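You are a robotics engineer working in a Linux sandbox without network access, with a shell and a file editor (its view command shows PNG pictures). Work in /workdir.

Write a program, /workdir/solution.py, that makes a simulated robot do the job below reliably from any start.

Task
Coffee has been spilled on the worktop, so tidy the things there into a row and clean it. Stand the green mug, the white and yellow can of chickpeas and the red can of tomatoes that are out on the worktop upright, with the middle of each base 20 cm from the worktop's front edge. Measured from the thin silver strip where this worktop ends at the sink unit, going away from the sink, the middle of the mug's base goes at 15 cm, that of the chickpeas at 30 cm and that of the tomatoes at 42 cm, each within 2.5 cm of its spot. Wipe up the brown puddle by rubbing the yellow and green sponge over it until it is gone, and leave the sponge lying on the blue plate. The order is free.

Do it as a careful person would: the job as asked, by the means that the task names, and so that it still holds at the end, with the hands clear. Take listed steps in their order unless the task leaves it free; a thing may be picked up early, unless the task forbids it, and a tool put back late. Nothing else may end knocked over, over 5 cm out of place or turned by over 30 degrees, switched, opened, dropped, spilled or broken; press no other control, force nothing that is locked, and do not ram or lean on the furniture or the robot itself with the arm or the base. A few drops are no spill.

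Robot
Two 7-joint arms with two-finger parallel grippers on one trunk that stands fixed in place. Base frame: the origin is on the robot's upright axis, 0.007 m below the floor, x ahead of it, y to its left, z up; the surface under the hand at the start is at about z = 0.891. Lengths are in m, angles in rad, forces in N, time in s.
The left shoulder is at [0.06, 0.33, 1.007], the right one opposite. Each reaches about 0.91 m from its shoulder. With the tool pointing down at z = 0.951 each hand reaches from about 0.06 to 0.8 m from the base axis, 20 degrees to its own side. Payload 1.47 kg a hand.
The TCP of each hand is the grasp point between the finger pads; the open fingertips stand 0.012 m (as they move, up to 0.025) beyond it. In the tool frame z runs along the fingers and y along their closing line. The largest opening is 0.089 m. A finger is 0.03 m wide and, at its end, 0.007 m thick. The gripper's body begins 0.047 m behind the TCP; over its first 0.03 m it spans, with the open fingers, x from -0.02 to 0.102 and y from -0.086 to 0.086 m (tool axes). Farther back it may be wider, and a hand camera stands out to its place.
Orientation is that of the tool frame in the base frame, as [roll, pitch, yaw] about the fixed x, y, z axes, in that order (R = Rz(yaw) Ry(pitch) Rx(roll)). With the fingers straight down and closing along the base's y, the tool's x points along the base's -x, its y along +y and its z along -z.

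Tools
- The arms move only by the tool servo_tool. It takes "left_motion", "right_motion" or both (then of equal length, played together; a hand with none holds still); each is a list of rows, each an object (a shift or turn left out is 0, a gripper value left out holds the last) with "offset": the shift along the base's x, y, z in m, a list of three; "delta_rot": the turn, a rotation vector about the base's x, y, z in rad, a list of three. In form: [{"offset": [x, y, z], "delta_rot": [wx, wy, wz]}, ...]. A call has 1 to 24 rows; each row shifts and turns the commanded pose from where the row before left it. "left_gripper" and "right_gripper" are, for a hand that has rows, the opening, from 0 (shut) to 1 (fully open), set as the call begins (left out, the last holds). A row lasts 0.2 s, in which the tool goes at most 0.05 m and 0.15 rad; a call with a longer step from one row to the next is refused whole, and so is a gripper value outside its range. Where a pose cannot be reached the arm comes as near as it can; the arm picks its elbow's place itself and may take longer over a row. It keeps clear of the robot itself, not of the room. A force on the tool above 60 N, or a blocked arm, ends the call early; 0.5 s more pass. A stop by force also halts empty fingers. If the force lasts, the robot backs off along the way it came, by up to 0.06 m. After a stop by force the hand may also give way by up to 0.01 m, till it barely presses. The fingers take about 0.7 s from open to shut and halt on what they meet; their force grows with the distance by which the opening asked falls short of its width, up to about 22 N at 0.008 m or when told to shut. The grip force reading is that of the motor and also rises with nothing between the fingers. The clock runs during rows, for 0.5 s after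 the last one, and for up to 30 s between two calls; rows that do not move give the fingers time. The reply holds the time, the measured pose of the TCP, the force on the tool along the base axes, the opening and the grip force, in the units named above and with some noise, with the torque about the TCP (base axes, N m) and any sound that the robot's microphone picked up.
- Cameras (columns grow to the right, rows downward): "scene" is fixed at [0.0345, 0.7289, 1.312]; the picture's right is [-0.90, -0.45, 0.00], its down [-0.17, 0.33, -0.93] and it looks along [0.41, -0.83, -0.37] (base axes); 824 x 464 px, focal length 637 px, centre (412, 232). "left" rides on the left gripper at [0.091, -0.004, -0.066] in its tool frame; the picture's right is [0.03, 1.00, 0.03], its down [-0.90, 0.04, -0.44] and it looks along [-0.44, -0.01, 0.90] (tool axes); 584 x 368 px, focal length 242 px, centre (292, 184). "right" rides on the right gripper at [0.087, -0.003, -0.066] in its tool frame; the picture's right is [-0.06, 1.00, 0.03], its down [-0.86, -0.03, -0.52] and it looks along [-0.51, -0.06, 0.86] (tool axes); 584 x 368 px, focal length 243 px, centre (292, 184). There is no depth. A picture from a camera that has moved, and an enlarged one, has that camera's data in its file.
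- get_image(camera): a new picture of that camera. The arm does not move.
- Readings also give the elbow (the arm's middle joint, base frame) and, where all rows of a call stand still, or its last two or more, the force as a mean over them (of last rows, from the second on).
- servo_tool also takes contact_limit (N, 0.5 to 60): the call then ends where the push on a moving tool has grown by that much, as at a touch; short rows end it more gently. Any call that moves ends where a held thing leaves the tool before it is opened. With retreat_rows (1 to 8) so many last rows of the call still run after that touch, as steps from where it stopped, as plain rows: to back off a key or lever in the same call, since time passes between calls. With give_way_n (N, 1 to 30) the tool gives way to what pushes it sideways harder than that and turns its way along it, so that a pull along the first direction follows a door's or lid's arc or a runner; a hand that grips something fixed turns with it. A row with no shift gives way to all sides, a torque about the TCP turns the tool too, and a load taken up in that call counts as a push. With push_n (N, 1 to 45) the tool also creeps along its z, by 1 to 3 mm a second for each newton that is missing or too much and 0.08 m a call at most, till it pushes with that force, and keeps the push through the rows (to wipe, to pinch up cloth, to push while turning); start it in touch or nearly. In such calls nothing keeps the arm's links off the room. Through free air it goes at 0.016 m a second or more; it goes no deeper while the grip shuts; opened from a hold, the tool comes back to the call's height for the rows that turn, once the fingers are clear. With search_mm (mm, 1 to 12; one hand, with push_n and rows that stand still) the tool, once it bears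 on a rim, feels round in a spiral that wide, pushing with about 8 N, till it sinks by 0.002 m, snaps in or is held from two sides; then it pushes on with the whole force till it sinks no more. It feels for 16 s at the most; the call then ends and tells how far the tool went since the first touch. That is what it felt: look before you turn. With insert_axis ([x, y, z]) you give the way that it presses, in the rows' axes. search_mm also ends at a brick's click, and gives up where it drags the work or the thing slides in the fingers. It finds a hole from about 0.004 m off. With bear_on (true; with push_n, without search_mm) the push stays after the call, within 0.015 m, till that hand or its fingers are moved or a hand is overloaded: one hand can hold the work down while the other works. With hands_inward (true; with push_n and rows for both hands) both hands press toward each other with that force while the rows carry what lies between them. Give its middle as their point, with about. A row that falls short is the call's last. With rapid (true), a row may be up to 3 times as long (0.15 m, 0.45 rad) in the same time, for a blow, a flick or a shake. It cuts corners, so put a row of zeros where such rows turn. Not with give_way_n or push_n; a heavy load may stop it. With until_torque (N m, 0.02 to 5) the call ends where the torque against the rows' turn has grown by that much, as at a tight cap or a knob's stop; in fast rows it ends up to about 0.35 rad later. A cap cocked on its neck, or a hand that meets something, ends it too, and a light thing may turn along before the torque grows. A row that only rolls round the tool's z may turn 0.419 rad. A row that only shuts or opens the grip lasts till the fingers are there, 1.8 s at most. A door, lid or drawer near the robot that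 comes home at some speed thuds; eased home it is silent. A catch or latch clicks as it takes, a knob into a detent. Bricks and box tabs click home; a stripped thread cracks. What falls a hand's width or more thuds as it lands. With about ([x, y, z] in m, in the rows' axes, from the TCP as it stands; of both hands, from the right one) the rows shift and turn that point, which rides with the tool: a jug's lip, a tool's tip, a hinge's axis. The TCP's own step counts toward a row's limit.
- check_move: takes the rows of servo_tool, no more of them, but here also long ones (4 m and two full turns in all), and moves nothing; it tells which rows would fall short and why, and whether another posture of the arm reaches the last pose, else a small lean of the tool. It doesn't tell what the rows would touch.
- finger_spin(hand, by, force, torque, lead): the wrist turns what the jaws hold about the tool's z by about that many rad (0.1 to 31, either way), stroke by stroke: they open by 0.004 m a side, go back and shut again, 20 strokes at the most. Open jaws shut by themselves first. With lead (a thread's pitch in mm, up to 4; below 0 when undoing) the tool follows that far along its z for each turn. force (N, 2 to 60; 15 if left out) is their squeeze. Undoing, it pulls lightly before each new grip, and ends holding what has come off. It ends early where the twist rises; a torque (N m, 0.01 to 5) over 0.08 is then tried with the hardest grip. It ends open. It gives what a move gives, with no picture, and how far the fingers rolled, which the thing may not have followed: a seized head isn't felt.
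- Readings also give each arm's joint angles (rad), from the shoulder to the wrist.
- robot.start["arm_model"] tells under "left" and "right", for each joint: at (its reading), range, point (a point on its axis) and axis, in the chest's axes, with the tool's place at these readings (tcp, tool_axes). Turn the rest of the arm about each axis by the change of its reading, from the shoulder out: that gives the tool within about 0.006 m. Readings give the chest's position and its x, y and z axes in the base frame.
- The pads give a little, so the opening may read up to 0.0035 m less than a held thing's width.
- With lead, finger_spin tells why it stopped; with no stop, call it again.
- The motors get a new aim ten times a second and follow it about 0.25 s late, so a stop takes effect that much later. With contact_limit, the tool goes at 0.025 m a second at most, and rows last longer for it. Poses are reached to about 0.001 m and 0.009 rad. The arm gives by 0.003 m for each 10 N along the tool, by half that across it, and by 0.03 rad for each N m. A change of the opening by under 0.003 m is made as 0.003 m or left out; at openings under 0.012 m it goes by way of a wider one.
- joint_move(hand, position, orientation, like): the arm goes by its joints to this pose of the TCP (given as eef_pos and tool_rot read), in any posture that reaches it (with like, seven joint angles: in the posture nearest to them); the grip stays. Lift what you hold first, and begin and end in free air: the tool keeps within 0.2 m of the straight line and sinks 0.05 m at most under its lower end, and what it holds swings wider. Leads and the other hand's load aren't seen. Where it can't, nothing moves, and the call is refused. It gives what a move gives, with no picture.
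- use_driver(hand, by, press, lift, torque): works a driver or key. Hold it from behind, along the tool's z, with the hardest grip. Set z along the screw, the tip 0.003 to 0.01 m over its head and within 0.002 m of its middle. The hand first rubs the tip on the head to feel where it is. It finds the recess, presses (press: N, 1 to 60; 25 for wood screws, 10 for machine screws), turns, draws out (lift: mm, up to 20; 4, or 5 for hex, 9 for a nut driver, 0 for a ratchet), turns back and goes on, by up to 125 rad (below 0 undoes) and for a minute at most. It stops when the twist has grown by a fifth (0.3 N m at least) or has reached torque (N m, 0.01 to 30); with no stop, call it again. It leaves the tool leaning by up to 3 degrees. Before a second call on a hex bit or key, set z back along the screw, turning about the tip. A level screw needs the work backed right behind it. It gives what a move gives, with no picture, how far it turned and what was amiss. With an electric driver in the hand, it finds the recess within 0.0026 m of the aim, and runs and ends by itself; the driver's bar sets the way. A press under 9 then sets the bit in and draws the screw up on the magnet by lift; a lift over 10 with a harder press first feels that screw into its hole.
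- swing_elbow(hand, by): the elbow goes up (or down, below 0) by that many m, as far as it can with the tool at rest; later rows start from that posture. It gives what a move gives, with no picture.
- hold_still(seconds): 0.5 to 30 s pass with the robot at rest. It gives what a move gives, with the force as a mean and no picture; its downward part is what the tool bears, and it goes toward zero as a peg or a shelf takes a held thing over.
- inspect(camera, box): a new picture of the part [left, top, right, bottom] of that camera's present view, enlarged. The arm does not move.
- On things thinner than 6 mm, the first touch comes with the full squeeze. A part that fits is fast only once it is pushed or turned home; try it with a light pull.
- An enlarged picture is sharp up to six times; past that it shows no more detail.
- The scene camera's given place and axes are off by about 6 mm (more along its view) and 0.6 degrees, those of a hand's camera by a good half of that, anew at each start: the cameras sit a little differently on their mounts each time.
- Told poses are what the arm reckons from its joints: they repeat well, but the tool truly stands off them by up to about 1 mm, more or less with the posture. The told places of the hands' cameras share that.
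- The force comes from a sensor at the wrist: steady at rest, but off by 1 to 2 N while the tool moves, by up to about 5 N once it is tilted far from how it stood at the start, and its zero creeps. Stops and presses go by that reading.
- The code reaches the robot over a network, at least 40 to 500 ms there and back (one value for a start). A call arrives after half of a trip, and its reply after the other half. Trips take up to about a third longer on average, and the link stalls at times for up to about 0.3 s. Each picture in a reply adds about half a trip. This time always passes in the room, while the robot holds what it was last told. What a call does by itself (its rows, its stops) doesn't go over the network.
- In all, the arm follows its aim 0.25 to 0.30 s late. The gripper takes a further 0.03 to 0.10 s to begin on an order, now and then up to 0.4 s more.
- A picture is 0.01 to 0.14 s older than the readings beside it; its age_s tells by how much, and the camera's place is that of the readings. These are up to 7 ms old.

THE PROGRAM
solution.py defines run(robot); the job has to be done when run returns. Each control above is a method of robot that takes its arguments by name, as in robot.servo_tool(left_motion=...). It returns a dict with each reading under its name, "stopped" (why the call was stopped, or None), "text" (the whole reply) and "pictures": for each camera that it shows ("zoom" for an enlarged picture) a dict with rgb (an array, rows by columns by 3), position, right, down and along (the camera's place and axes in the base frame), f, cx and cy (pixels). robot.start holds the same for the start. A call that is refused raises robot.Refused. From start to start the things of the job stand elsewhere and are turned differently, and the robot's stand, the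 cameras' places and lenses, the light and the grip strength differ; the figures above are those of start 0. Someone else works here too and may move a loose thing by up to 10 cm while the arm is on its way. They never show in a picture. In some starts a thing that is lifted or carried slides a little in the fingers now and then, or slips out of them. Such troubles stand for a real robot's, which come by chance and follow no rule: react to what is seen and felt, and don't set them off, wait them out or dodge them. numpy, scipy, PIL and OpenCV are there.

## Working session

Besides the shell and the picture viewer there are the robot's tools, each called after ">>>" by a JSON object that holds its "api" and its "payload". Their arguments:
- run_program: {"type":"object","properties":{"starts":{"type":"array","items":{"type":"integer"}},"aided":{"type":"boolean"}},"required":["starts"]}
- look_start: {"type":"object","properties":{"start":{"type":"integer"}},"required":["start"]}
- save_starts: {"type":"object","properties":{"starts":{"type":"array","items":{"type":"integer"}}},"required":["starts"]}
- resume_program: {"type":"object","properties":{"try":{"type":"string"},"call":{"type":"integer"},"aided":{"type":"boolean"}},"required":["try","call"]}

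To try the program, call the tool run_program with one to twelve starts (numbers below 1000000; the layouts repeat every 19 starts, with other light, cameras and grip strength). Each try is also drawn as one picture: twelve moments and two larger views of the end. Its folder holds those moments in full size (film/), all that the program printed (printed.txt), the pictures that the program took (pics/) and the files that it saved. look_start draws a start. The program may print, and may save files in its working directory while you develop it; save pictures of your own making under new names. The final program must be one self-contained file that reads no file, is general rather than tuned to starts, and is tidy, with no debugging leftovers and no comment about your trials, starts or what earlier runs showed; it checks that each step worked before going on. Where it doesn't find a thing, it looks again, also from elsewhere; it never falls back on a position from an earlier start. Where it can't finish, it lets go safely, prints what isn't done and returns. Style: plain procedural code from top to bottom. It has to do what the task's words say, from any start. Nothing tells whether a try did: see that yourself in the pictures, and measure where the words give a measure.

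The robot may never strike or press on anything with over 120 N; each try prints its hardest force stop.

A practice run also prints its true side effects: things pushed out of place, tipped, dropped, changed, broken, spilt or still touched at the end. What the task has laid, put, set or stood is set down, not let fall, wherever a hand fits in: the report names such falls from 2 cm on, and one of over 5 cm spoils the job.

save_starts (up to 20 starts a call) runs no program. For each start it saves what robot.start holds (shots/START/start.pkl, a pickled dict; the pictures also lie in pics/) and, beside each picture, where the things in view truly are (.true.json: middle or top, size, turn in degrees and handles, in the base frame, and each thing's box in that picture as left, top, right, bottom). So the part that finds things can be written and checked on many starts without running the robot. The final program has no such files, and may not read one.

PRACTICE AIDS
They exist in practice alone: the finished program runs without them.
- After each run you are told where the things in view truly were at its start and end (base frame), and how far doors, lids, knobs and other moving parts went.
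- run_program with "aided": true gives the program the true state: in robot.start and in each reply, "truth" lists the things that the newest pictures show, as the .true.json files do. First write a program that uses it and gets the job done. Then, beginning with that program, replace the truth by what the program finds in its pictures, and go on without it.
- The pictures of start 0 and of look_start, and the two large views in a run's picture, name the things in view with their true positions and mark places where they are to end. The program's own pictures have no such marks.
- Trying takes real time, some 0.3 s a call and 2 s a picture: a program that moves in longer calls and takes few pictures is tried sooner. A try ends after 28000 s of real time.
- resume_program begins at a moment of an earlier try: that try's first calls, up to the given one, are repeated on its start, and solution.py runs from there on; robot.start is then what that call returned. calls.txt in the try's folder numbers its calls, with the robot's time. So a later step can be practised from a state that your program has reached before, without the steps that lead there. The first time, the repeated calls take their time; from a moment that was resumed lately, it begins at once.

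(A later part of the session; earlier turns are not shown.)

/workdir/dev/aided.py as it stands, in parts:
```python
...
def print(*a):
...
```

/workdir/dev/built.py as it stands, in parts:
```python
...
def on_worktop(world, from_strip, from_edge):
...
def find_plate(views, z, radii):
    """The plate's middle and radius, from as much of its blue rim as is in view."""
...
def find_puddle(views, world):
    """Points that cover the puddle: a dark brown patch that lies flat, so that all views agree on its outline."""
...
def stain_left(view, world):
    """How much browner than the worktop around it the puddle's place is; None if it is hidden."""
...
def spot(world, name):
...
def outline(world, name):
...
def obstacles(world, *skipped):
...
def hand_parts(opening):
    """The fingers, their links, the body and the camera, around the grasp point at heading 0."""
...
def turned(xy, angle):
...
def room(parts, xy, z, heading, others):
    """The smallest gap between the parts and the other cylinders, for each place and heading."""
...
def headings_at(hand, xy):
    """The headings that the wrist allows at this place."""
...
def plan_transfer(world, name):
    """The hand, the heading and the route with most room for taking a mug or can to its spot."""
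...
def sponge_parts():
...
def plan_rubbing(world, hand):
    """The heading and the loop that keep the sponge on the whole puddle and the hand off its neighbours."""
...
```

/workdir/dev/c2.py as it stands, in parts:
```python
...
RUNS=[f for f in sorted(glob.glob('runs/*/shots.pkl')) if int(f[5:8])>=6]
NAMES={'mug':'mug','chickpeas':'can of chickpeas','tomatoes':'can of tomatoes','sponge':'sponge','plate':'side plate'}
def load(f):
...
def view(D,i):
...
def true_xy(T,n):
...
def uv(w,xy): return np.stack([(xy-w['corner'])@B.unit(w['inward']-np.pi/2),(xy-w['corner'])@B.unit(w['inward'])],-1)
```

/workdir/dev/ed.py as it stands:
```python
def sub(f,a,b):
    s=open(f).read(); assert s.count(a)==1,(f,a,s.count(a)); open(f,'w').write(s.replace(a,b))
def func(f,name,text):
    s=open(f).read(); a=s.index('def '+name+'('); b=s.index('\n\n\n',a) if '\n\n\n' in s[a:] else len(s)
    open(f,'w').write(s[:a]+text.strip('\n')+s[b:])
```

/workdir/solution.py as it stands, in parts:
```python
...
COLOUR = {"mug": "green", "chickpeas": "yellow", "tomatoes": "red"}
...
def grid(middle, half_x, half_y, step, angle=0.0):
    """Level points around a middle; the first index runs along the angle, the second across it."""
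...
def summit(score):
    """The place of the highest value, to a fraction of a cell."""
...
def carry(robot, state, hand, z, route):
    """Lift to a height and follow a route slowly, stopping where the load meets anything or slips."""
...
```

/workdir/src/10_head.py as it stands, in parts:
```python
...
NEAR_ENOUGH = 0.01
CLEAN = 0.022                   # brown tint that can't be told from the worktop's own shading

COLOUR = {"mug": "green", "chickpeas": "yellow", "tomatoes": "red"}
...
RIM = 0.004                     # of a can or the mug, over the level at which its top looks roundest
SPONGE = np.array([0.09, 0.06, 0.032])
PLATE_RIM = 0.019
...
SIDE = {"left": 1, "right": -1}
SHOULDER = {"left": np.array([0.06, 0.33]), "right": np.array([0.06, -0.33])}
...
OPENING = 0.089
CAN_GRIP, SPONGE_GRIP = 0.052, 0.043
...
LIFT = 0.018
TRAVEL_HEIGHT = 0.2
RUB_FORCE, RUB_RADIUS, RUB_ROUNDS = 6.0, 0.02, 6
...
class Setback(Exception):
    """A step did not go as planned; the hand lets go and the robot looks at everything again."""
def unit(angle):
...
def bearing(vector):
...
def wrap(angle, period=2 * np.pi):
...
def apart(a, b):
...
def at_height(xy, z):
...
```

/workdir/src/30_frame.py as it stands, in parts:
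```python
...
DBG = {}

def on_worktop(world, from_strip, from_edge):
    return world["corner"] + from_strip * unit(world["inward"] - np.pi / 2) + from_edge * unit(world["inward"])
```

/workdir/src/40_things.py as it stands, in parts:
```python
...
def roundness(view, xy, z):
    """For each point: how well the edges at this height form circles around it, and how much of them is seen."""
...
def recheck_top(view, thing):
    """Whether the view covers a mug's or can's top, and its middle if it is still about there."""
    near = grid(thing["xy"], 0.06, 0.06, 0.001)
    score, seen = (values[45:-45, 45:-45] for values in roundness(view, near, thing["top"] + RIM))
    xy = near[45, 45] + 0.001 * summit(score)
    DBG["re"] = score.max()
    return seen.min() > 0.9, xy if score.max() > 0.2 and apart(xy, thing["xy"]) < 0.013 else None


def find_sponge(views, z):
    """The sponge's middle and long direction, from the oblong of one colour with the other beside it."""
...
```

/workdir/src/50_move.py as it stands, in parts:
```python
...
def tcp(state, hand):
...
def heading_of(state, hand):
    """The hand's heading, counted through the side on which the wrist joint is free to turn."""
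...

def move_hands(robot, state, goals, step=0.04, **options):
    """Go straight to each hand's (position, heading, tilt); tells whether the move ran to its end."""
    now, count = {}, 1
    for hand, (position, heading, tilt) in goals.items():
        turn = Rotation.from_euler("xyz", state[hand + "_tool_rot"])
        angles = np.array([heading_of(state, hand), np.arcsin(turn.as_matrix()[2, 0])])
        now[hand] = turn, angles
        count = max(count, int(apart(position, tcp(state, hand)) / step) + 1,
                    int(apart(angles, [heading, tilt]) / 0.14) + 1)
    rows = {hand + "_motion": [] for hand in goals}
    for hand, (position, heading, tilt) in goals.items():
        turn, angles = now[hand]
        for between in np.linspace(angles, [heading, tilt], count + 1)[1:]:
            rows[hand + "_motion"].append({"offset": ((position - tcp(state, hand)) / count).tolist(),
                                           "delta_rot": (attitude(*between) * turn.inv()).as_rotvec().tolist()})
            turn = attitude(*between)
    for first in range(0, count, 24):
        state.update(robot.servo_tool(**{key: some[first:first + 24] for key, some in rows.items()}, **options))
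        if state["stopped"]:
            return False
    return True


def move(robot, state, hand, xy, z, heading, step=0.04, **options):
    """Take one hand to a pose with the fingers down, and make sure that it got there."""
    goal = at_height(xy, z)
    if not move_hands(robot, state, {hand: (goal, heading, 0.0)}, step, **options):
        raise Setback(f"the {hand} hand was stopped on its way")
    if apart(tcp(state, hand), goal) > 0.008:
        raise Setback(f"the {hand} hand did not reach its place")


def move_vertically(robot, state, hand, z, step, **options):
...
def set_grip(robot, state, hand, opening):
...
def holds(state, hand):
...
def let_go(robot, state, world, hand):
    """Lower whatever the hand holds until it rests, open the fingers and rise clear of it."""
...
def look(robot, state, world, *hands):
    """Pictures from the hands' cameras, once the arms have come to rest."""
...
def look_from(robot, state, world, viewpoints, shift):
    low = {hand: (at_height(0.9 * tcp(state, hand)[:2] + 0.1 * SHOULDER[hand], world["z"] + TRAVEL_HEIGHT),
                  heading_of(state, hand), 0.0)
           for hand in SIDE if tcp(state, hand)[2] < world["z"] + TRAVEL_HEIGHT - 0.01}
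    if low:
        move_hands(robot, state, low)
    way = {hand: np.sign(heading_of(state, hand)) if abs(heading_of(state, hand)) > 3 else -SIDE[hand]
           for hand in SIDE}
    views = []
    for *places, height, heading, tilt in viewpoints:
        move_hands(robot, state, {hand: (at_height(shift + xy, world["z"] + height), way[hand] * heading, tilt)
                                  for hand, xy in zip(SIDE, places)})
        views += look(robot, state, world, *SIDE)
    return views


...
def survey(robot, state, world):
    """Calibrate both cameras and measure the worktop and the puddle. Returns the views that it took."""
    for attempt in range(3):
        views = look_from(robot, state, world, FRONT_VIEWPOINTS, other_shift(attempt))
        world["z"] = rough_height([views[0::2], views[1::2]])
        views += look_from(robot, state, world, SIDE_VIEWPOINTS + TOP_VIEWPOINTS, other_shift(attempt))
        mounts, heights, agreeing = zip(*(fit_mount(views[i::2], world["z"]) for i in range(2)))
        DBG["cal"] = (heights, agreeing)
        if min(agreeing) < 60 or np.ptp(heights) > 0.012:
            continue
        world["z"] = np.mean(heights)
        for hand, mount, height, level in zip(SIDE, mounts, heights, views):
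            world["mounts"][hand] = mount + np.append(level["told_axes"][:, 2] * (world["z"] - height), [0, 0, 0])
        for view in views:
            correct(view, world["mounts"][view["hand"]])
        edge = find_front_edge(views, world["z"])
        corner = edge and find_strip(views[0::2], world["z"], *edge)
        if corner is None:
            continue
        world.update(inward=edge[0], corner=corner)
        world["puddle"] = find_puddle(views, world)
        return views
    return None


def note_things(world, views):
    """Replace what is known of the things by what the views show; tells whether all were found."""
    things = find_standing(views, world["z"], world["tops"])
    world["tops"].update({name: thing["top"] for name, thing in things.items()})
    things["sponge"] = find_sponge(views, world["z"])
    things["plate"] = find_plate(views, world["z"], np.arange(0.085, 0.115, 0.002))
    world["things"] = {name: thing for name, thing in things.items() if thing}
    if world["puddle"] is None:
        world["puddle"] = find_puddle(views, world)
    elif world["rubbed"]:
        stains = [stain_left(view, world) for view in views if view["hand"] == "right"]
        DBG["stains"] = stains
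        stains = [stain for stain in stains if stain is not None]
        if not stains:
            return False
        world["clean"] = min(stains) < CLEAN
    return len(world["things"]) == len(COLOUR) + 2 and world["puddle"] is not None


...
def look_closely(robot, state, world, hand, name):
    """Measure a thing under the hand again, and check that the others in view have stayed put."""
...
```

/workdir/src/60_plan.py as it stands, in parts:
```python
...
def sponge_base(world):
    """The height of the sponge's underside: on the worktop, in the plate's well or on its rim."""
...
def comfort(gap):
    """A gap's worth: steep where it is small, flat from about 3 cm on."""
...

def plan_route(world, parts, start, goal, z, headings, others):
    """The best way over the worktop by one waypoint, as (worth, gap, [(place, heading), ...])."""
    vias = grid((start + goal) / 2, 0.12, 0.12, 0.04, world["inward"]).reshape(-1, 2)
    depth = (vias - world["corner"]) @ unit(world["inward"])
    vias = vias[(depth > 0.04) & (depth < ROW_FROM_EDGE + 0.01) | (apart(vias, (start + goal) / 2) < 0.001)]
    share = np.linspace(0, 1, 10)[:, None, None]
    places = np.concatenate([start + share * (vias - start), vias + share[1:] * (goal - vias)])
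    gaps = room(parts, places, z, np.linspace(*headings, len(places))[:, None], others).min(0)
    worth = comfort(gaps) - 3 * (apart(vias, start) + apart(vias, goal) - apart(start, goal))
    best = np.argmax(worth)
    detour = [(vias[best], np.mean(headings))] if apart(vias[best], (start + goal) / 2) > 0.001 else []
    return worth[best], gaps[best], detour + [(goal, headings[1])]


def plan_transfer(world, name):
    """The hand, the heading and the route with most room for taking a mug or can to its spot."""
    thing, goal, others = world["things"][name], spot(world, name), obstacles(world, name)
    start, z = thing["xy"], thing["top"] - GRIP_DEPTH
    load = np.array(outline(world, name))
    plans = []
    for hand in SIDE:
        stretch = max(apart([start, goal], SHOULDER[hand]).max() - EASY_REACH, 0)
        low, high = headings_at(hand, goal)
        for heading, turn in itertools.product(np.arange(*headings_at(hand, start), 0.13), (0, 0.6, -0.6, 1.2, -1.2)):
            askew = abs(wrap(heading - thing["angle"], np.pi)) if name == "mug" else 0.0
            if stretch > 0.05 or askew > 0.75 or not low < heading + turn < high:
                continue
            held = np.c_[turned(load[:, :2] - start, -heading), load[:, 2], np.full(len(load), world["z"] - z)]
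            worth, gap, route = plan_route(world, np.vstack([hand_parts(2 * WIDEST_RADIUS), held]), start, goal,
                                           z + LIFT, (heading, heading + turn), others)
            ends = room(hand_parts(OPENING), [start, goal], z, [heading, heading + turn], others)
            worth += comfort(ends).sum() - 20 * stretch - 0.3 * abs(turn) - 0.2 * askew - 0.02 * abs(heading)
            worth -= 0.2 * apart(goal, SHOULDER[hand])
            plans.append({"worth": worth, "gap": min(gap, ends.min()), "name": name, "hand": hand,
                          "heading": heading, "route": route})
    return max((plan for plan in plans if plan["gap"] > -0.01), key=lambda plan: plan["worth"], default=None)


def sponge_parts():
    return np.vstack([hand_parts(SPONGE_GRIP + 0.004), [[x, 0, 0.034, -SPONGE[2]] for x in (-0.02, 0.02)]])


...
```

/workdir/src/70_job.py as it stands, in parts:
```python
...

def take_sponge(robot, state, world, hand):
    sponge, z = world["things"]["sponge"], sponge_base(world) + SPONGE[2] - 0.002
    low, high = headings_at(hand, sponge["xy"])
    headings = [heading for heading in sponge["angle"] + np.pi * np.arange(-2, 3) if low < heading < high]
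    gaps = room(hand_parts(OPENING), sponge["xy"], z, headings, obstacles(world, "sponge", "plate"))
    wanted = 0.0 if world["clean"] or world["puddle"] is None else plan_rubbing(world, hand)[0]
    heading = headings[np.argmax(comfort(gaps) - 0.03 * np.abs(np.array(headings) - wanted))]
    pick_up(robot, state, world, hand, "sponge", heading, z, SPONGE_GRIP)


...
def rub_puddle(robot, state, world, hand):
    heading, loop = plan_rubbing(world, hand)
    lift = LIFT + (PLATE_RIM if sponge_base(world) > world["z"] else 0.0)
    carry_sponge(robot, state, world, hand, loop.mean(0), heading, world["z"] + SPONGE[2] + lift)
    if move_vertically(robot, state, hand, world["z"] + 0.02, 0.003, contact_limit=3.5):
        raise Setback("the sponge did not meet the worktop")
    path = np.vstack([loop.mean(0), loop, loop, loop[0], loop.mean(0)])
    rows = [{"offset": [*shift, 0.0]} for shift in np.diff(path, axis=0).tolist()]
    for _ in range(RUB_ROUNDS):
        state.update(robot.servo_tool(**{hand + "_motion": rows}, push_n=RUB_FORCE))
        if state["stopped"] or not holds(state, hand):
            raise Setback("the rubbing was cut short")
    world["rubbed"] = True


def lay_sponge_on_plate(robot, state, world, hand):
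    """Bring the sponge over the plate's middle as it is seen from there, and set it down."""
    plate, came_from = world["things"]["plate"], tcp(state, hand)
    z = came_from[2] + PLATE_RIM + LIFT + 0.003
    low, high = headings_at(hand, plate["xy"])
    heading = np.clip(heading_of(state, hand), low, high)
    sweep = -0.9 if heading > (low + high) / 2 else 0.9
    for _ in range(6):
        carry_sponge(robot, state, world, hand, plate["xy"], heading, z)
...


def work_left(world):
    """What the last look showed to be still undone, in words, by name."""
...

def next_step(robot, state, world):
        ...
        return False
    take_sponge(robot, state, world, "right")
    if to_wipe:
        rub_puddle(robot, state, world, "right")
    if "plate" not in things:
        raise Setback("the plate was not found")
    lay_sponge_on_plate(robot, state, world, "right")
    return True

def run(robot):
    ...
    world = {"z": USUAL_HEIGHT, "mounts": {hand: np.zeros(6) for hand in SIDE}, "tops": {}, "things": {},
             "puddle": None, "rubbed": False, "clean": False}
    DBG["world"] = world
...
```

>>> {"api": "save_starts", "payload": {"starts": [100,101,102,103,104,105,106,107,108,109,110,111,112,113,114,115,116,117,118,119]}}

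```text
shots/100: start.pkl, pics/000_scene.true.json, pics/000_right.true.json, pics/000_left.true.json
shots/101: start.pkl, pics/000_scene.true.json, pics/000_right.true.json, pics/000_left.true.json
shots/102: start.pkl, pics/000_scene.true.json, pics/000_right.true.json, pics/000_left.true.json
shots/103: start.pkl, pics/000_scene.true.json, pics/000_right.true.json, pics/000_left.true.json
shots/104: start.pkl, pics/000_scene.true.json, pics/000_right.true.json, pics/000_left.true.json
shots/105: start.pkl, pics/000_scene.true.json, pics/000_right.true.json, pics/000_left.true.json
shots/106: start.pkl, pics/000_scene.true.json, pics/000_right.true.json, pics/000_left.true.json
shots/107: start.pkl, pics/000_scene.true.json, pics/000_right.true.json, pics/000_left.true.json
shots/108: start.pkl, pics/000_scene.true.json, pics/000_right.true.json, pics/000_left.true.json
shots/109: start.pkl, pics/000_scene.true.json, pics/000_right.true.json, pics/000_left.true.json
shots/110: start.pkl, pics/000_scene.true.json, pics/000_right.true.json, pics/000_left.true.json
shots/111: start.pkl, pics/000_scene.true.json, pics/000_right.true.json, pics/000_left.true.json
shots/112: start.pkl, pics/000_scene.true.json, pics/000_right.true.json, pics/000_left.true.json
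shots/113: start.pkl, pics/000_scene.true.json, pics/000_right.true.json, pics/000_left.true.json
shots/114: start.pkl, pics/000_scene.true.json, pics/000_right.true.json, pics/000_left.true.json
shots/115: start.pkl, pics/000_scene.true.json, pics/000_right.true.json, pics/000_left.true.json
shots/116: start.pkl, pics/000_scene.true.json, pics/000_right.true.json, pics/000_left.true.json
shots/117: start.pkl, pics/000_scene.true.json, pics/000_right.true.json, pics/000_left.true.json
shots/118: start.pkl, pics/000_scene.true.json, pics/000_right.true.json, pics/000_left.true.json
shots/119: start.pkl, pics/000_scene.true.json, pics/000_right.true.json, pics/000_left.true.json
```

```bash
cd /workdir && PYTHONPATH=dev python3 - <<'EOF'
from ed import *
sub('src/40_things.py','roundness(view, near, thing["top"] + RIM))','roundness(view, near, thing["top"] + RIM / 2))')
EOF
python3 dev/t_c2.py; cat > dev/t_lay.py <<'EOF'
from c2 import *
import json
np.set_printoptions(precision=3)
def truth(k):
    T={}
    for f in glob.glob(f'shots/{k}/pics/*.true.json'):
        j=json.load(open(f)); j=j if isinstance(j,list) else next(v for v in j.values() if isinstance(v,list))
        T.update({t['name']:t for t in j})
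    return T
def world_of(T):
    W=T['worktop end'];s=W['size'][0]/0.46;a=np.radians(W['yaw']);u=B.unit(a);v=B.unit(a+np.pi/2)
    w=dict(z=W['top'][2],corner=np.array(W['top'][:2])-s*(0.25*u+0.13*v),inward=a+np.pi/2,things={},clean=False,tried=[])
    for n in B.COLOUR: t=T[NAMES[n]]; w['things'][n]=dict(xy=true_xy(T,n),top=t['foot_top_z'][1]-0.005,angle=np.radians(t['yaw'])*(n=='mug'))
    c=np.array(T['sponge']['corners'])[:,:2];d=c[1:3]-c[0:2];d=d[np.argmax(B.apart(d,0))]
    w['things']['sponge']=dict(xy=true_xy(T,'sponge'),angle=B.bearing(d));w['things']['plate']=dict(xy=true_xy(T,'plate'),radius=0.1)
    return w
if __name__=='__main__':
  for k in sorted(list(range(19))+list(range(100,120)),key=lambda k:(k%19,k)):
    try: w=world_of(truth(k))
    except KeyError as e: print(k,'no',e); continue
    print(k%19,k,w['corner'],f"{np.degrees(w['inward']):.0f}",*[uv(w,t['xy']) for t in w['things'].values()],f"{np.degrees(B.wrap(w['things']['sponge']['angle']-w['inward'],np.pi)):.0f}")
EOF
python3 dev/t_lay.py
```

```text
mug high 16 mean [0.1 0.5] sd [1.3 0.8] max [3.1 1.9] 0.30088446689257575
mug low 15 mean [-1.1  0.1] sd [1.8 0.8] max [3.8 1.2] 0.3059419410774128
chickpeas high 16 mean [-0.3 -0.7] sd [2.2 1.4] max [5.2 4.1] 0.38385907382435036
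chickpeas low 16 mean [-1.4  0.1] sd [1.5 1.4] max [4.6 3.3] 0.4122705798540524
tomatoes high 17 mean [-0.1  0.3] sd [1.6 1. ] max [3.  2.4] 0.46639915537182386
tomatoes low 18 mean [-0.   0.3] sd [1.3 0.8] max [2.1 1.8] 0.47941772644518654
0 0 [0.376 0.328] -4 [0.065 0.051] [0.218 0.037] [0.387 0.075] [0.515 0.034] [0.757 0.075] 11
0 114 [0.376 0.328] -4 [0.065 0.051] [0.218 0.037] [0.387 0.075] [0.515 0.034] [0.757 0.075] 11
1 1 [0.374 0.406] 0 [0.089 0.041] [0.24  0.042] [0.341 0.053] [0.52  0.033] [0.744 0.095] 62
1 115 [0.374 0.406] 0 [0.089 0.041] [0.24  0.042] [0.341 0.053] [0.52  0.033] [0.744 0.095] 62
2 2 [0.37  0.377] 3 [0.095 0.127] [0.238 0.094] [0.381 0.104] [0.536 0.054] [0.73 0.1 ] 17
2 116 [0.37  0.377] 3 [0.095 0.127] [0.238 0.094] [0.381 0.104] [0.536 0.054] [0.73 0.1 ] 17
3 3 [0.346 0.379] -1 [0.067 0.106] [0.269 0.104] [0.402 0.083] [0.546 0.058] [0.747 0.102] 87
117 no 'worktop end'
4 4 [0.331 0.428] 1 [0.114 0.058] [0.27  0.062] [0.396 0.056] [0.492 0.062] [0.752 0.11 ] 24
4 118 [0.331 0.428] 1 [0.114 0.058] [0.27  0.062] [0.396 0.056] [0.492 0.062] [0.752 0.11 ] 24
5 5 [0.35  0.436] 0 [0.045 0.038] [0.212 0.07 ] [0.359 0.038] [0.511 0.06 ] [0.736 0.105] 74
5 100 [0.35  0.436] 0 [0.045 0.038] [0.212 0.07 ] [0.359 0.038] [0.511 0.06 ] [0.736 0.105] 74
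5 119 [0.35  0.436] 0 [0.045 0.038] [0.212 0.07 ] [0.359 0.038] [0.511 0.06 ] [0.736 0.105] 74
6 no 'worktop end'
6 101 [0.365 0.426] 1 [0.118 0.078] [0.273 0.112] [0.407 0.081] [0.561 0.045] [0.722 0.098] -61
7 7 [0.425 0.383] -4 [0.072 0.1  ] [0.273 0.091] [0.391 0.07 ] [0.518 0.034] [0.757 0.131] -42
102 no 'worktop end'
8 8 [0.395 0.332] -2 [0.082 0.07 ] [0.215 0.071] [0.369 0.034] [0.482 0.058] [0.749 0.101] 39
8 103 [0.395 0.332] -2 [0.082 0.07 ] [0.215 0.071] [0.369 0.034] [0.482 0.058] [0.749 0.101] 39
9 no 'worktop end'
9 104 [0.374 0.471] 5 [0.098 0.096] [0.287 0.064] [0.423 0.087] [0.545 0.054] [0.76 0.13] 86
10 10 [0.397 0.327] -4 [0.056 0.066] [0.254 0.093] [0.403 0.065] [0.582 0.054] [0.754 0.108] -4
10 105 [0.397 0.327] -4 [0.056 0.066] [0.254 0.093] [0.403 0.065] [0.582 0.054] [0.754 0.108] -4
11 11 [0.327 0.355] 2 [0.092 0.04 ] [0.259 0.04 ] [0.382 0.069] [0.529 0.072] [0.728 0.119] -78
11 106 [0.327 0.355] 2 [0.092 0.04 ] [0.259 0.04 ] [0.382 0.069] [0.529 0.072] [0.728 0.119] -78
12 12 [0.386 0.387] 2 [0.078 0.059] [0.233 0.078] [0.4   0.087] [0.504 0.063] [0.761 0.09 ] 2
12 107 [0.386 0.387] 2 [0.079 0.059] [0.233 0.078] [0.4   0.087] [0.504 0.062] [0.761 0.09 ] 1
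13 13 [0.373 0.413] -5 [0.061 0.086] [0.27  0.055] [0.414 0.048] [0.568 0.053] [0.74  0.116] -88
13 108 [0.373 0.413] -5 [0.061 0.086] [0.27  0.055] [0.414 0.048] [0.568 0.053] [0.74  0.116] -88
14 no 'worktop end'
14 109 [0.383 0.372] 1 [0.05 0.08] [0.285 0.095] [0.391 0.072] [0.493 0.025] [0.771 0.075] -74
15 15 [0.363 0.478] 7 [0.073 0.126] [0.239 0.086] [0.368 0.096] [0.522 0.057] [0.768 0.101] -44
15 110 [0.363 0.478] 7 [0.073 0.126] [0.239 0.086] [0.368 0.096] [0.522 0.057] [0.768 0.101] -44
16 16 [0.406 0.313] -6 [0.051 0.103] [0.295 0.08 ] [0.39 0.07] [0.517 0.028] [0.768 0.114] -75
16 111 [0.406 0.313] -6 [0.051 0.103] [0.295 0.08 ] [0.39 0.07] [0.517 0.028] [0.768 0.114] -75
17 17 [0.379 0.438] 1 [0.131 0.085] [0.284 0.093] [0.416 0.079] [0.545 0.065] [0.745 0.163] -79
17 112 [0.379 0.438] 1 [0.131 0.085] [0.284 0.093] [0.416 0.079] [0.545 0.065] [0.745 0.163] -79
18 no 'worktop end'
113 no 'worktop end'
```

```bash
cd /workdir && nproc && cat > dev/t_mc.py <<'EOF'
from c2 import *
from multiprocessing import Pool
D=load(RUNS[0]);PUD=uv(D['w'],D['w']['puddle'])
def free(w,n,m):
    a=np.array(B.outline(w,n));o=B.obstacles(w,n)
    return (B.apart(a[:,None,:2],o[:,:2])-a[:,2:3]-o[:,2]).min()>m
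def one(seed):
    r=np.random.default_rng(seed);U=r.uniform
    a=np.radians(U(-7,7));w=dict(z=0.9,inward=a,corner=B.turned(np.array([U(0.335,0.42),U(0.335,0.44)]),a),clean=False,tried=[],rubbed=False)
    P=lambda u,v:B.on_worktop(w,u,v)
    w['puddle']=P(PUD[:,:1],PUD[:,1:])
    while True:
        w['things']=dict(mug=dict(xy=P(U(.04,.135),U(.035,.13)),top=0.991,angle=a-np.pi/2),chickpeas=dict(xy=P(U(.21,.3),U(.035,.115)),top=U(.995,1.012),angle=0.),tomatoes=dict(xy=P(U(.34,.425),U(.03,.11)),top=U(.995,1.012),angle=0.),sponge=dict(xy=P(U(.48,.585),U(.025,.075)),angle=U(-1.57,1.57)),plate=dict(xy=P(U(.72,.775),U(.07,.165)),radius=0.1))
        if all(free(w,n,0.012) for n in w['things']): break
    moved=[None,'mug','chickpeas','tomatoes','sponge','plate'][seed%6]
    if moved:
        t=w['things'][moved];x=t['xy']
        for _ in range(200):
            t['xy']=x+U(.05,.1)*B.unit(U(0,6.28))
            if free(w,moved,0.01) and uv(w,t['xy'])[1]>0.03: break
        else: t['xy']=x
    gaps={}
    left=list(B.FROM_STRIP);st=' '.join(f"{np.round(uv(w,t['xy']),3)}" for t in w['things'].values())
    while left:
        plans=[B.plan_transfer(w,n) for n in left]
        if not any(plans): return seed,moved,'STUCK '+str(left),gaps,st
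        p=max(filter(None,plans),key=lambda p:min(p['gap'],0.015));n=p['name'];left.remove(n);gaps[n]=p['gap']
        w['things'][n]['xy']=B.spot(w,n);w['things'][n]['angle']+=p['route'][-1][1]-p['heading']
    sp=w['things']['sponge'];lo,hi=B.headings_at('right',sp['xy']);H=[h for h in sp['angle']+np.pi*np.arange(-2,3) if lo<h<hi]
    gaps['take']=B.room(B.hand_parts(B.OPENING),sp['xy'],0.93,H,B.obstacles(w,'sponge','plate')).max()
    h,loop=B.plan_rubbing(w,'right');gaps['rub']=B.room(B.sponge_parts(),loop,0.927,h,B.obstacles(w,'sponge')).min()
    return seed,moved,'',gaps,st
R=Pool().map(one,range(360))
for m in [None,'mug','chickpeas','tomatoes','sponge','plate']:
    r=[x for x in R if x[1]==m];print(m,'stuck',sum(bool(x[2]) for x in r),{k:np.round(np.percentile([x[3][k] for x in r if k in x[3]],[0,10]),3) for k in ('mug','chickpeas','tomatoes','take','rub')})
for x in R:
    if x[2] or min(x[3].values())<-0.002: print(x[0],x[1],x[2],{k:round(v,3) for k,v in x[3].items() if v<0},x[4])
EOF
time OMP_NUM_THREADS=1 python3 dev/t_mc.py
```

```text
2
None stuck 0 {'mug': array([0.013, 0.023]), 'chickpeas': array([0.013, 0.019]), 'tomatoes': array([0.015, 0.021]), 'take': array([0.007, 0.032]), 'rub': array([0.003, 0.012])}
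mug stuck 0 {'mug': array([0.013, 0.024]), 'chickpeas': array([0.014, 0.018]), 'tomatoes': array([0.012, 0.028]), 'take': array([0.023, 0.033]), 'rub': array([0.001, 0.012])}
chickpeas stuck 0 {'mug': array([0.012, 0.021]), 'chickpeas': array([0.012, 0.019]), 'tomatoes': array([0.012, 0.02 ]), 'take': array([0.011, 0.022]), 'rub': array([0.006, 0.01 ])}
tomatoes stuck 0 {'mug': array([0.013, 0.02 ]), 'chickpeas': array([0.017, 0.023]), 'tomatoes': array([0.01 , 0.013]), 'take': array([0.011, 0.046]), 'rub': array([0.002, 0.01 ])}
sponge stuck 0 {'mug': array([0.012, 0.022]), 'chickpeas': array([0.015, 0.018]), 'tomatoes': array([0.001, 0.02 ]), 'take': array([-0.029, -0.011]), 'rub': array([0.003, 0.014])}
plate stuck 0 {'mug': array([0.013, 0.023]), 'chickpeas': array([0.013, 0.017]), 'tomatoes': array([0.012, 0.022]), 'take': array([0.01 , 0.038]), 'rub': array([-0.024, -0.012])}
16 sponge  {'take': -0.011} [0.073 0.094] [0.212 0.105] [0.344 0.094] [0.483 0.077] [0.773 0.164]
40 sponge  {'take': -0.029} [0.066 0.075] [0.256 0.059] [0.361 0.051] [0.461 0.109] [0.754 0.117]
53 plate  {'rub': -0.003} [0.073 0.045] [0.292 0.074] [0.403 0.034] [0.546 0.049] [0.707 0.176]
77 plate  {'rub': -0.006} [0.072 0.065] [0.245 0.099] [0.372 0.093] [0.543 0.032] [0.699 0.213]
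82 sponge  {'take': -0.015} [0.112 0.048] [0.264 0.068] [0.379 0.051] [0.506 0.097] [0.757 0.109]
89 plate  {'rub': -0.024} [0.098 0.038] [0.246 0.044] [0.353 0.105] [0.535 0.068] [0.675 0.197]
94 sponge  {'take': -0.003} [0.044 0.066] [0.234 0.08 ] [0.366 0.108] [0.498 0.105] [0.746 0.103]
95 plate  {'rub': -0.024} [0.076 0.074] [0.253 0.048] [0.407 0.063] [0.532 0.039] [0.663 0.141]
113 plate  {'rub': -0.006} [0.116 0.075] [0.264 0.08 ] [0.397 0.073] [0.488 0.031] [0.705 0.169]
131 plate  {'rub': -0.009} [0.054 0.043] [0.299 0.106] [0.394 0.1  ] [0.553 0.061] [0.701 0.158]
143 plate  {'rub': -0.012} [0.102 0.08 ] [0.247 0.057] [0.38 0.09] [0.485 0.052] [0.654 0.088]
148 sponge  {'take': -0.018} [0.104 0.072] [0.295 0.104] [0.392 0.082] [0.514 0.143] [0.742 0.15 ]
149 plate  {'rub': -0.019} [0.117 0.119] [0.264 0.035] [0.37  0.047] [0.497 0.071] [0.69  0.195]
161 plate  {'rub': -0.004} [0.065 0.091] [0.226 0.098] [0.379 0.073] [0.549 0.071] [0.706 0.195]
173 plate  {'rub': -0.005} [0.087 0.067] [0.267 0.099] [0.416 0.106] [0.574 0.069] [0.704 0.202]
209 plate  {'rub': -0.017} [0.115 0.121] [0.249 0.075] [0.346 0.081] [0.488 0.031] [0.692 0.174]
220 sponge  {'take': -0.012} [0.121 0.057] [0.264 0.102] [0.361 0.08 ] [0.514 0.132] [0.742 0.134]
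250 sponge  {'take': -0.018} [0.062 0.037] [0.284 0.047] [0.41  0.037] [0.485 0.086] [0.75 0.12]
257 plate  {'rub': -0.016} [0.081 0.075] [0.211 0.1  ] [0.383 0.034] [0.501 0.064] [0.69  0.154]
262 sponge  {'take': -0.004} [0.116 0.119] [0.214 0.062] [0.377 0.034] [0.499 0.078] [0.77  0.148]
293 plate  {'rub': -0.018} [0.062 0.123] [0.292 0.048] [0.395 0.072] [0.544 0.036] [0.685 0.145]
305 plate  {'rub': -0.007} [0.078 0.097] [0.223 0.09 ] [0.374 0.035] [0.507 0.066] [0.705 0.19 ]
328 sponge  {'take': -0.011} [0.104 0.112] [0.268 0.072] [0.384 0.069] [0.505 0.142] [0.757 0.097]
real	9m7.073s
user	17m24.644s
sys	0m16.499s
```

```bash
cd /workdir && PYTHONPATH=dev python3 - <<'EOF'
from ed import *
# stain judgement
sub('src/50_move.py','''    elif world["rubbed"]:''','''    elif world["wipes"]:''')
sub('src/50_move.py','''        world["clean"] = min(stains) < CLEAN\n''','''        world["clean"] = min(stains) < (CLEAN if world["wipes"] == 1 else SHADING)\n''')
sub('src/10_head.py','''CLEAN = 0.022                   # brown tint that can't be told from the worktop's own shading\n''','''CLEAN = 0.022                   # brown tint that can't be told from the bare worktop
SHADING = 0.045                 # a tint as faint as this that outlasts a second wiping is a shadow\n''')
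sub('src/50_move.py','''        world.update(inward=edge[0], corner=corner)
        world["puddle"] = find_puddle(views, world)
''','''        world.update(inward=edge[0], corner=corner)
''')
sub('src/50_move.py','measure the worktop and the puddle.','measure the worktop.')
sub('src/30_frame.py','''def on_worktop(''','''def from_edge(world, xy):
    return (xy - world["corner"]) @ unit(world["inward"])


def on_worktop(''')
sub('src/30_frame.py','''def on_worktop(world, from_strip, from_edge):
    return world["corner"] + from_strip * unit(world["inward"] - np.pi / 2) + from_edge * unit(world["inward"])''','''def on_worktop(world, along, inward):
    """The point that lies so far from the strip, away from the sink, and so far in from the front edge."""
    return world["corner"] + along * unit(world["inward"] - np.pi / 2) + inward * unit(world["inward"])''')
sub('src/60_plan.py','''    depth = (vias - world["corner"]) @ unit(world["inward"])\n''','''    depth = from_edge(world, vias)\n''')
# vary repeated attempts
sub('src/60_plan.py','''def plan_route(''','''def novelty(world, name, hand, heading):
    """A grip is worth less for each time that it has been tried already."""
    return -0.1 * sum(tried[:2] == (name, hand) and abs(tried[2] - heading) < 0.5 for tried in world["tried"])


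def plan_route(''')
sub('src/60_plan.py','''            worth -= 0.2 * apart(goal, SHOULDER[hand])''','''            worth += novelty(world, name, hand, heading) - 0.2 * apart(goal, SHOULDER[hand])''')
sub('src/60_plan.py','''def sponge_parts():
    return np.vstack([hand_parts(SPONGE_GRIP + 0.004), [[x, 0, 0.034, -SPONGE[2]] for x in (-0.02, 0.02)]])''','''def sponge_parts(opening=SPONGE_GRIP + 0.004):
    return np.vstack([hand_parts(opening), [[x, 0, 0.034, -SPONGE[2]] for x in (-0.02, 0.02)]])''')
s=open('src/60_plan.py').read().rstrip('\n')
open('src/60_plan.py','w').write(s+'''


def plan_sponge_grip(world, hand):
    """The heading for gripping the sponge across its width, and the room that the open fingers have there."""
    sponge = world["things"]["sponge"]
    low, high = headings_at(hand, sponge["xy"])
    wanted = 0.0 if world["clean"] or world["puddle"] is None else plan_rubbing(world, hand)[0]
    plans = []
    for heading in sponge["angle"] + np.pi * np.arange(-2, 3):
        if low < heading < high:
            gap = room(hand_parts(OPENING), sponge["xy"], sponge_base(world) + SPONGE[2], heading,
                       obstacles(world, "sponge", "plate"))
            worth = comfort(gap) - 0.03 * abs(heading - wanted) + novelty(world, "sponge", hand, heading)
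            plans.append((worth, heading, gap))
    return max(plans)[1:]


def plan_sliding(world, hand):
    """The heading for setting the shut fingers on a hemmed-in sponge, and a place nearby with more room."""
    sponge, others = world["things"]["sponge"], obstacles(world, "sponge")
    z = sponge_base(world) + SPONGE[2]
    headings = np.arange(*headings_at(hand, sponge["xy"]), 0.13)
    heading = headings[np.argmax(comfort(room(hand_parts(0.0), sponge["xy"], z + 0.02, headings, others))
                                 - 0.02 * np.abs(headings - headings.mean()))]
    ways = sponge["xy"] + np.linspace(0.015, 0.045, 3)[:, None, None] * unit(np.arange(0, 2 * np.pi, 0.2))
    worth = comfort(room(sponge_parts(OPENING), ways, z, sponge["angle"], others)).sum(0)
    return heading, ways[-1, np.argmax(worth + comfort(from_edge(world, ways[-1]) - 0.03))]


''')
func('src/70_job.py','pick_up','''
def approach(robot, state, world, hand, name, heading):
    """Take the other hand aside and this one over a thing, and see that the thing is still there."""
    xy, other = world["things"][name]["xy"], "left" if hand == "right" else "right"
    world["tried"].append((name, hand, heading))
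    move_hands(robot, state, {other: (at_height([0.4, 0.42 * SIDE[other]], world["z"] + 0.26), 0.0, 0.0),
                              hand: (travel_point(world, hand, xy), heading, 0.0)})
    move(robot, state, hand, xy, world["z"] + 0.16, heading)
    look_closely(robot, state, world, hand, name)


def pick_up(robot, state, world, hand, name, heading, z, opening):
    """Hover over a thing until it is seen at rest between the fingers, then feel down and grip it."""
    approach(robot, state, world, hand, name, heading)
    thing, across = world["things"][name], unit(heading + np.pi / 2)
    hover = z + (0.04 if name == "sponge" else 0.055)
    for sideways in (0.0, 0.003, -0.003):
        for _ in range(4):
            move(robot, state, hand, thing["xy"], hover, heading, 0.005, contact_limit=5.0)
            change = look_closely(robot, state, world, hand, name)
            if abs(change @ across) < 0.003 and apart(change, 0) < 0.006:
                break
        else:
            raise Setback(f"the {name} does not stay still")
        xy = thing["xy"] + sideways * across
        move(robot, state, hand, xy, hover - 0.004, heading)
        if move_hands(robot, state, {hand: (at_height(xy, z), heading, 0.0)}, 0.004, contact_limit=4.0):
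            set_grip(robot, state, hand, opening)
            if not holds(state, hand):
                raise Setback(f"the fingers did not close on the {name}")
            return
        move_vertically(robot, state, hand, hover, 0.01)
    raise Setback(f"the fingers do not go down around the {name}")
''')
func('src/70_job.py','take_sponge','''
def slide_sponge_clear(robot, state, world, hand):
    """Draw the sponge away from its neighbours under the shut fingers, so that the open ones fit around it."""
    heading, goal = plan_sliding(world, hand)
    approach(robot, state, world, hand, "sponge", heading)
    set_grip(robot, state, hand, 0.0)
    if move_vertically(robot, state, hand, world["z"] + 0.035, 0.004, contact_limit=3.5):
        raise Setback("the fingers did not meet the sponge")
    rows = [{"offset": [*((goal - tcp(state, hand)[:2]) / 10).tolist(), 0.0]}] * 10
    state.update(robot.servo_tool(**{hand + "_motion": rows}, push_n=RUB_FORCE))
    move_vertically(robot, state, hand, world["z"] + 0.16, 0.012)
    let_go(robot, state, world, hand)
''')
sub('src/70_job.py','''    world["rubbed"] = True''','''    world["wipes"] += 1
    world["things"]["sponge"]["xy"] = loop.mean(0)''')
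sub('src/70_job.py','''    z = came_from[2] + PLATE_RIM + LIFT + 0.003''','''    z = came_from[2] - sponge_base(world) + world["z"] + PLATE_RIM + LIFT''')
sub('src/70_job.py','''    take_sponge(robot, state, world, "right")
    if to_wipe:
        rub_puddle(robot, state, world, "right")
    if "plate" not in things:
        raise Setback("the plate was not found")
    lay_sponge_on_plate(robot, state, world, "right")
    return True''','''    use_sponge(robot, state, world, "right", to_wipe)
    return True''')
sub('src/70_job.py','''def work_left(''','''def use_sponge(robot, state, world, hand, to_wipe):
    heading, gap = plan_sponge_grip(world, hand)
    if gap < 0.003:
        slide_sponge_clear(robot, state, world, hand)
        return
    pick_up(robot, state, world, hand, "sponge", heading, sponge_base(world) + SPONGE[2] - 0.002, SPONGE_GRIP)
    if to_wipe:
        rub_puddle(robot, state, world, hand)
    if "plate" not in world["things"]:
        raise Setback("the plate was not found")
    lay_sponge_on_plate(robot, state, world, hand)


def work_left(''')
sub('src/70_job.py','''"puddle": None, "rubbed": False, "clean": False}''','''"tried": [], "puddle": None, "wipes": 0, "clean": False}''')
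sub('src/50_move.py','''    low = {hand: (at_height(0.9 * tcp(state, hand)[:2] + 0.1 * SHOULDER[hand], world["z"] + TRAVEL_HEIGHT),
                  heading_of(state, hand), 0.0)''','''    low = {hand: (travel_point(world, hand, tcp(state, hand)[:2]), heading_of(state, hand), 0.0)''')
sub('src/50_move.py','''def move_hands(''','''def travel_point(world, hand, xy):
    """A point at travelling height over a place, drawn in toward the shoulder to stay within reach."""
    return at_height(0.9 * xy + 0.1 * SHOULDER[hand], world["z"] + TRAVEL_HEIGHT)


def move_hands(''')
sub('src/50_move.py','''f"the {hand} hand was stopped on its way"''','''f"the {hand} hand met something or lost its load"''')
EOF
cat > dev/t_p3.py <<'EOF'
from c2 import *
for f in ([d+'/shots.pkl' for d in sys.argv[1:]] or RUNS):
    D=load(f);w=D['w'];out=[]
    for rng in (range(12),range(D['notes'][-1][0]-6,D['notes'][-1][0])):
        V=[view(D,i) for i in rng];p=B.find_puddle(V,w)
        out.append('None' if p is None else f"{len(p)} {uv(w,p.mean(0))} {B.DBG['puddle']:.2f}")
        if len(V)==12: w['puddle']=p
    st=[B.stain_left(v,w) for v in V[1::2]]
    pl=[]
    for i,n,_ in D['close']:
        if n=='sponge':
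            q=B.find_plate([view(D,i)],w['z'],[w['things']['plate']['radius']]);pl.append(f"{B.DBG['plate']:.2f} {q and round(B.apart(q['xy'],w['things']['plate']['xy']),3)}")
    print(D['id'],out,[s and round(s,3) for s in st],pl)
EOF
python3 dev/t_p3.py
```

```text
006_10 ['1102 [0.573  0.1796] 0.61', 'None'] [0.006, 0.006, 0.007] ['0.41 0.0', '0.29 0.0']
006_18 ['1065 [0.5746 0.1794] 0.59', 'None'] [0.005, 0.006, 0.006] ['0.20 0.003', '0.00 None']
006_4 ['1139 [0.5759 0.1803] 0.49', 'None'] [None, 0.009, 0.009] ['0.37 0.003', '0.14 0.002']
007_11 ['1146 [0.5603 0.1733] 0.58', '950 [0.5656 0.1723] 0.40'] [2.685, 2.751, 2.726] ['0.00 None', '0.00 None']
007_12 ['1121 [0.563  0.1753] 0.51', 'None'] [None, 0.016, 0.013] ['0.26 0.002', '0.00 None']
007_14 ['1074 [0.5738 0.1791] 0.52', 'None'] [None, 0.005, 0.006] ['0.43 0.003', '0.00 None']
007_15 ['1116 [0.5732 0.1794] 0.57', 'None'] [None, 0.007, 0.009] ['0.54 0.002', '0.07 None']
007_17 ['1128 [0.5741 0.1791] 0.51', 'None'] [0.008, 0.008, 0.008] ['0.50 0.002', '0.09 None']
007_20 ['1061 [0.574 0.18 ] 0.54', 'None'] [0.005, 0.006, 0.005] ['0.62 0.0', '0.34 0.002']
007_21 ['1144 [0.5733 0.1783] 0.45', 'None'] [None, 0.008, 0.007] ['0.44 0.0', '0.18 0.002']
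007_22 ['1137 [0.5734 0.1799] 0.54', 'None'] [0.004, 0.006, 0.006] ['0.45 0.0', '0.08 None']
007_24 ['1125 [0.5755 0.1798] 0.56', 'None'] [None, 0.006, 0.007] ['0.45 0.002', '0.07 None']
007_6 ['1129 [0.561  0.1727] 0.53', 'None'] [0.005, 0.006, 0.005] ['0.47 0.0', '0.06 None']
007_7 ['1109 [0.5742 0.1795] 0.43', 'None'] [0.008, 0.008, 0.008] ['0.49 0.0', '0.15 0.004']
007_8 ['1040 [0.5622 0.1755] 0.59', 'None'] [0.006, 0.007, 0.004] ['0.05 None', '0.00 None']
```

```bash
cd /workdir && PYTHONPATH=dev python3 - <<'EOF'
from ed import *
func('src/50_move.py','look_closely','''
def look_closely(robot, state, world, hand, name):
    """Measure the thing under the hand again and check on its neighbours. Returns the change of its place."""
    view, = look(robot, state, world, hand)
    things = world["things"]
    for other in COLOUR.keys() & things.keys() - {name}:
        covered, xy = recheck_top(view, things[other])
        if covered and xy is None:
            raise Setback(f"the place of the {other} has changed")
    if name == "sponge":
        if "plate" in things:
            things["plate"] = find_plate([view], world["z"], [things["plate"]["radius"]]) or things["plate"]
        seen = find_sponge([view], sponge_base(world))
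    else:
        xy = recheck_top(view, things[name])[1]
        seen = None if xy is None else {"xy": xy}
    if seen is None or apart(seen["xy"], things[name]["xy"]) > 0.02:
        raise Setback(f"the place of the {name} has changed")
    change = seen["xy"] - things[name]["xy"]
    things[name].update(seen)
    return change
''')
func('src/40_things.py','recheck_top','''
def recheck_top(view, thing):
    """Whether the view looks well onto a mug's or can's top, and its middle if it is still about there."""
    near = grid(thing["xy"], 0.06, 0.06, 0.001)
    score, seen = (values[45:-45, 45:-45] for values in roundness(view, near, thing["top"] + RIM / 2))
    xy = near[45, 45] + 0.001 * summit(score)
    steep = apart(thing["xy"], view["eye"][:2]) < view["eye"][2] - thing["top"]
    DBG["re"] = score.max()
    return steep and seen.min() > 0.9, xy if score.max() > 0.2 and apart(xy, thing["xy"]) < 0.013 else None
''')
EOF
tail -c 60 src/50_move.py | od -c | tail -3
cat > dev/faults.py <<'EOF'


_STAGE = [0]
_rub, _lay = rub_puddle, lay_sponge_on_plate
def rub_puddle(robot, state, world, hand):
    global RUB_ROUNDS
    _STAGE[0] += 1; k = _STAGE[0]; print('stage', k)
    if k == 1:
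        h = heading_of(state, hand); h += wrap(world['inward'] - 0.8 - h, np.pi)
        h = min((x for x in (h, h + np.pi, h - np.pi) if headings_at(hand, tcp(state, hand)[:2])[0] < x < headings_at(hand, tcp(state, hand)[:2])[1]), key=lambda x: abs(x - h))
        carry(robot, state, hand, world['z'] + 0.05, [(on_worktop(world, 0.54, 0.09), h), (on_worktop(world, 0.504, 0.116), h)])
        move_vertically(robot, state, hand, world['z'] + 0.022, 0.003, contact_limit=3.5)
        set_grip(robot, state, hand, 0.066); move_vertically(robot, state, hand, world['z'] + 0.16, 0.01)
        raise Setback('test: hemmed in')
    RUB_ROUNDS = 0 if k < 5 else 6
    _rub(robot, state, world, hand)
    if k == 2: raise Setback('test: left on puddle')
def lay_sponge_on_plate(robot, state, world, hand):
    k = _STAGE[0]; p = world['things']['plate']; r = np.random.default_rng(int(world['z'] * 1e6))
    if k == 3:
        d = tcp(state, hand)[:2] - p['xy']
        carry(robot, state, hand, world['z'] + 0.07, [(p['xy'] + d / apart(d, 0) * r.uniform(0.08, 0.115), heading_of(state, hand))])
        set_grip(robot, state, hand, OPENING); raise Setback('test: dropped at rim')
    if k == 4: p['xy'] = p['xy'] + 0.09 * unit(r.uniform(1.2, 5))
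    _lay(robot, state, world, hand)
EOF
cat src/*.py dev/faults.py dev/tail.py > solution.py && python3 -c "import solution" && python3 -m pyflakes solution.py 2>&1 | head
```

```text
0000040   e   (   s   e   e   n   )  \n                   r   e   t   u
0000060   r   n       c   h   a   n   g   e  \n  \n  \n
0000074
python3.13: No module named pyflakes
```

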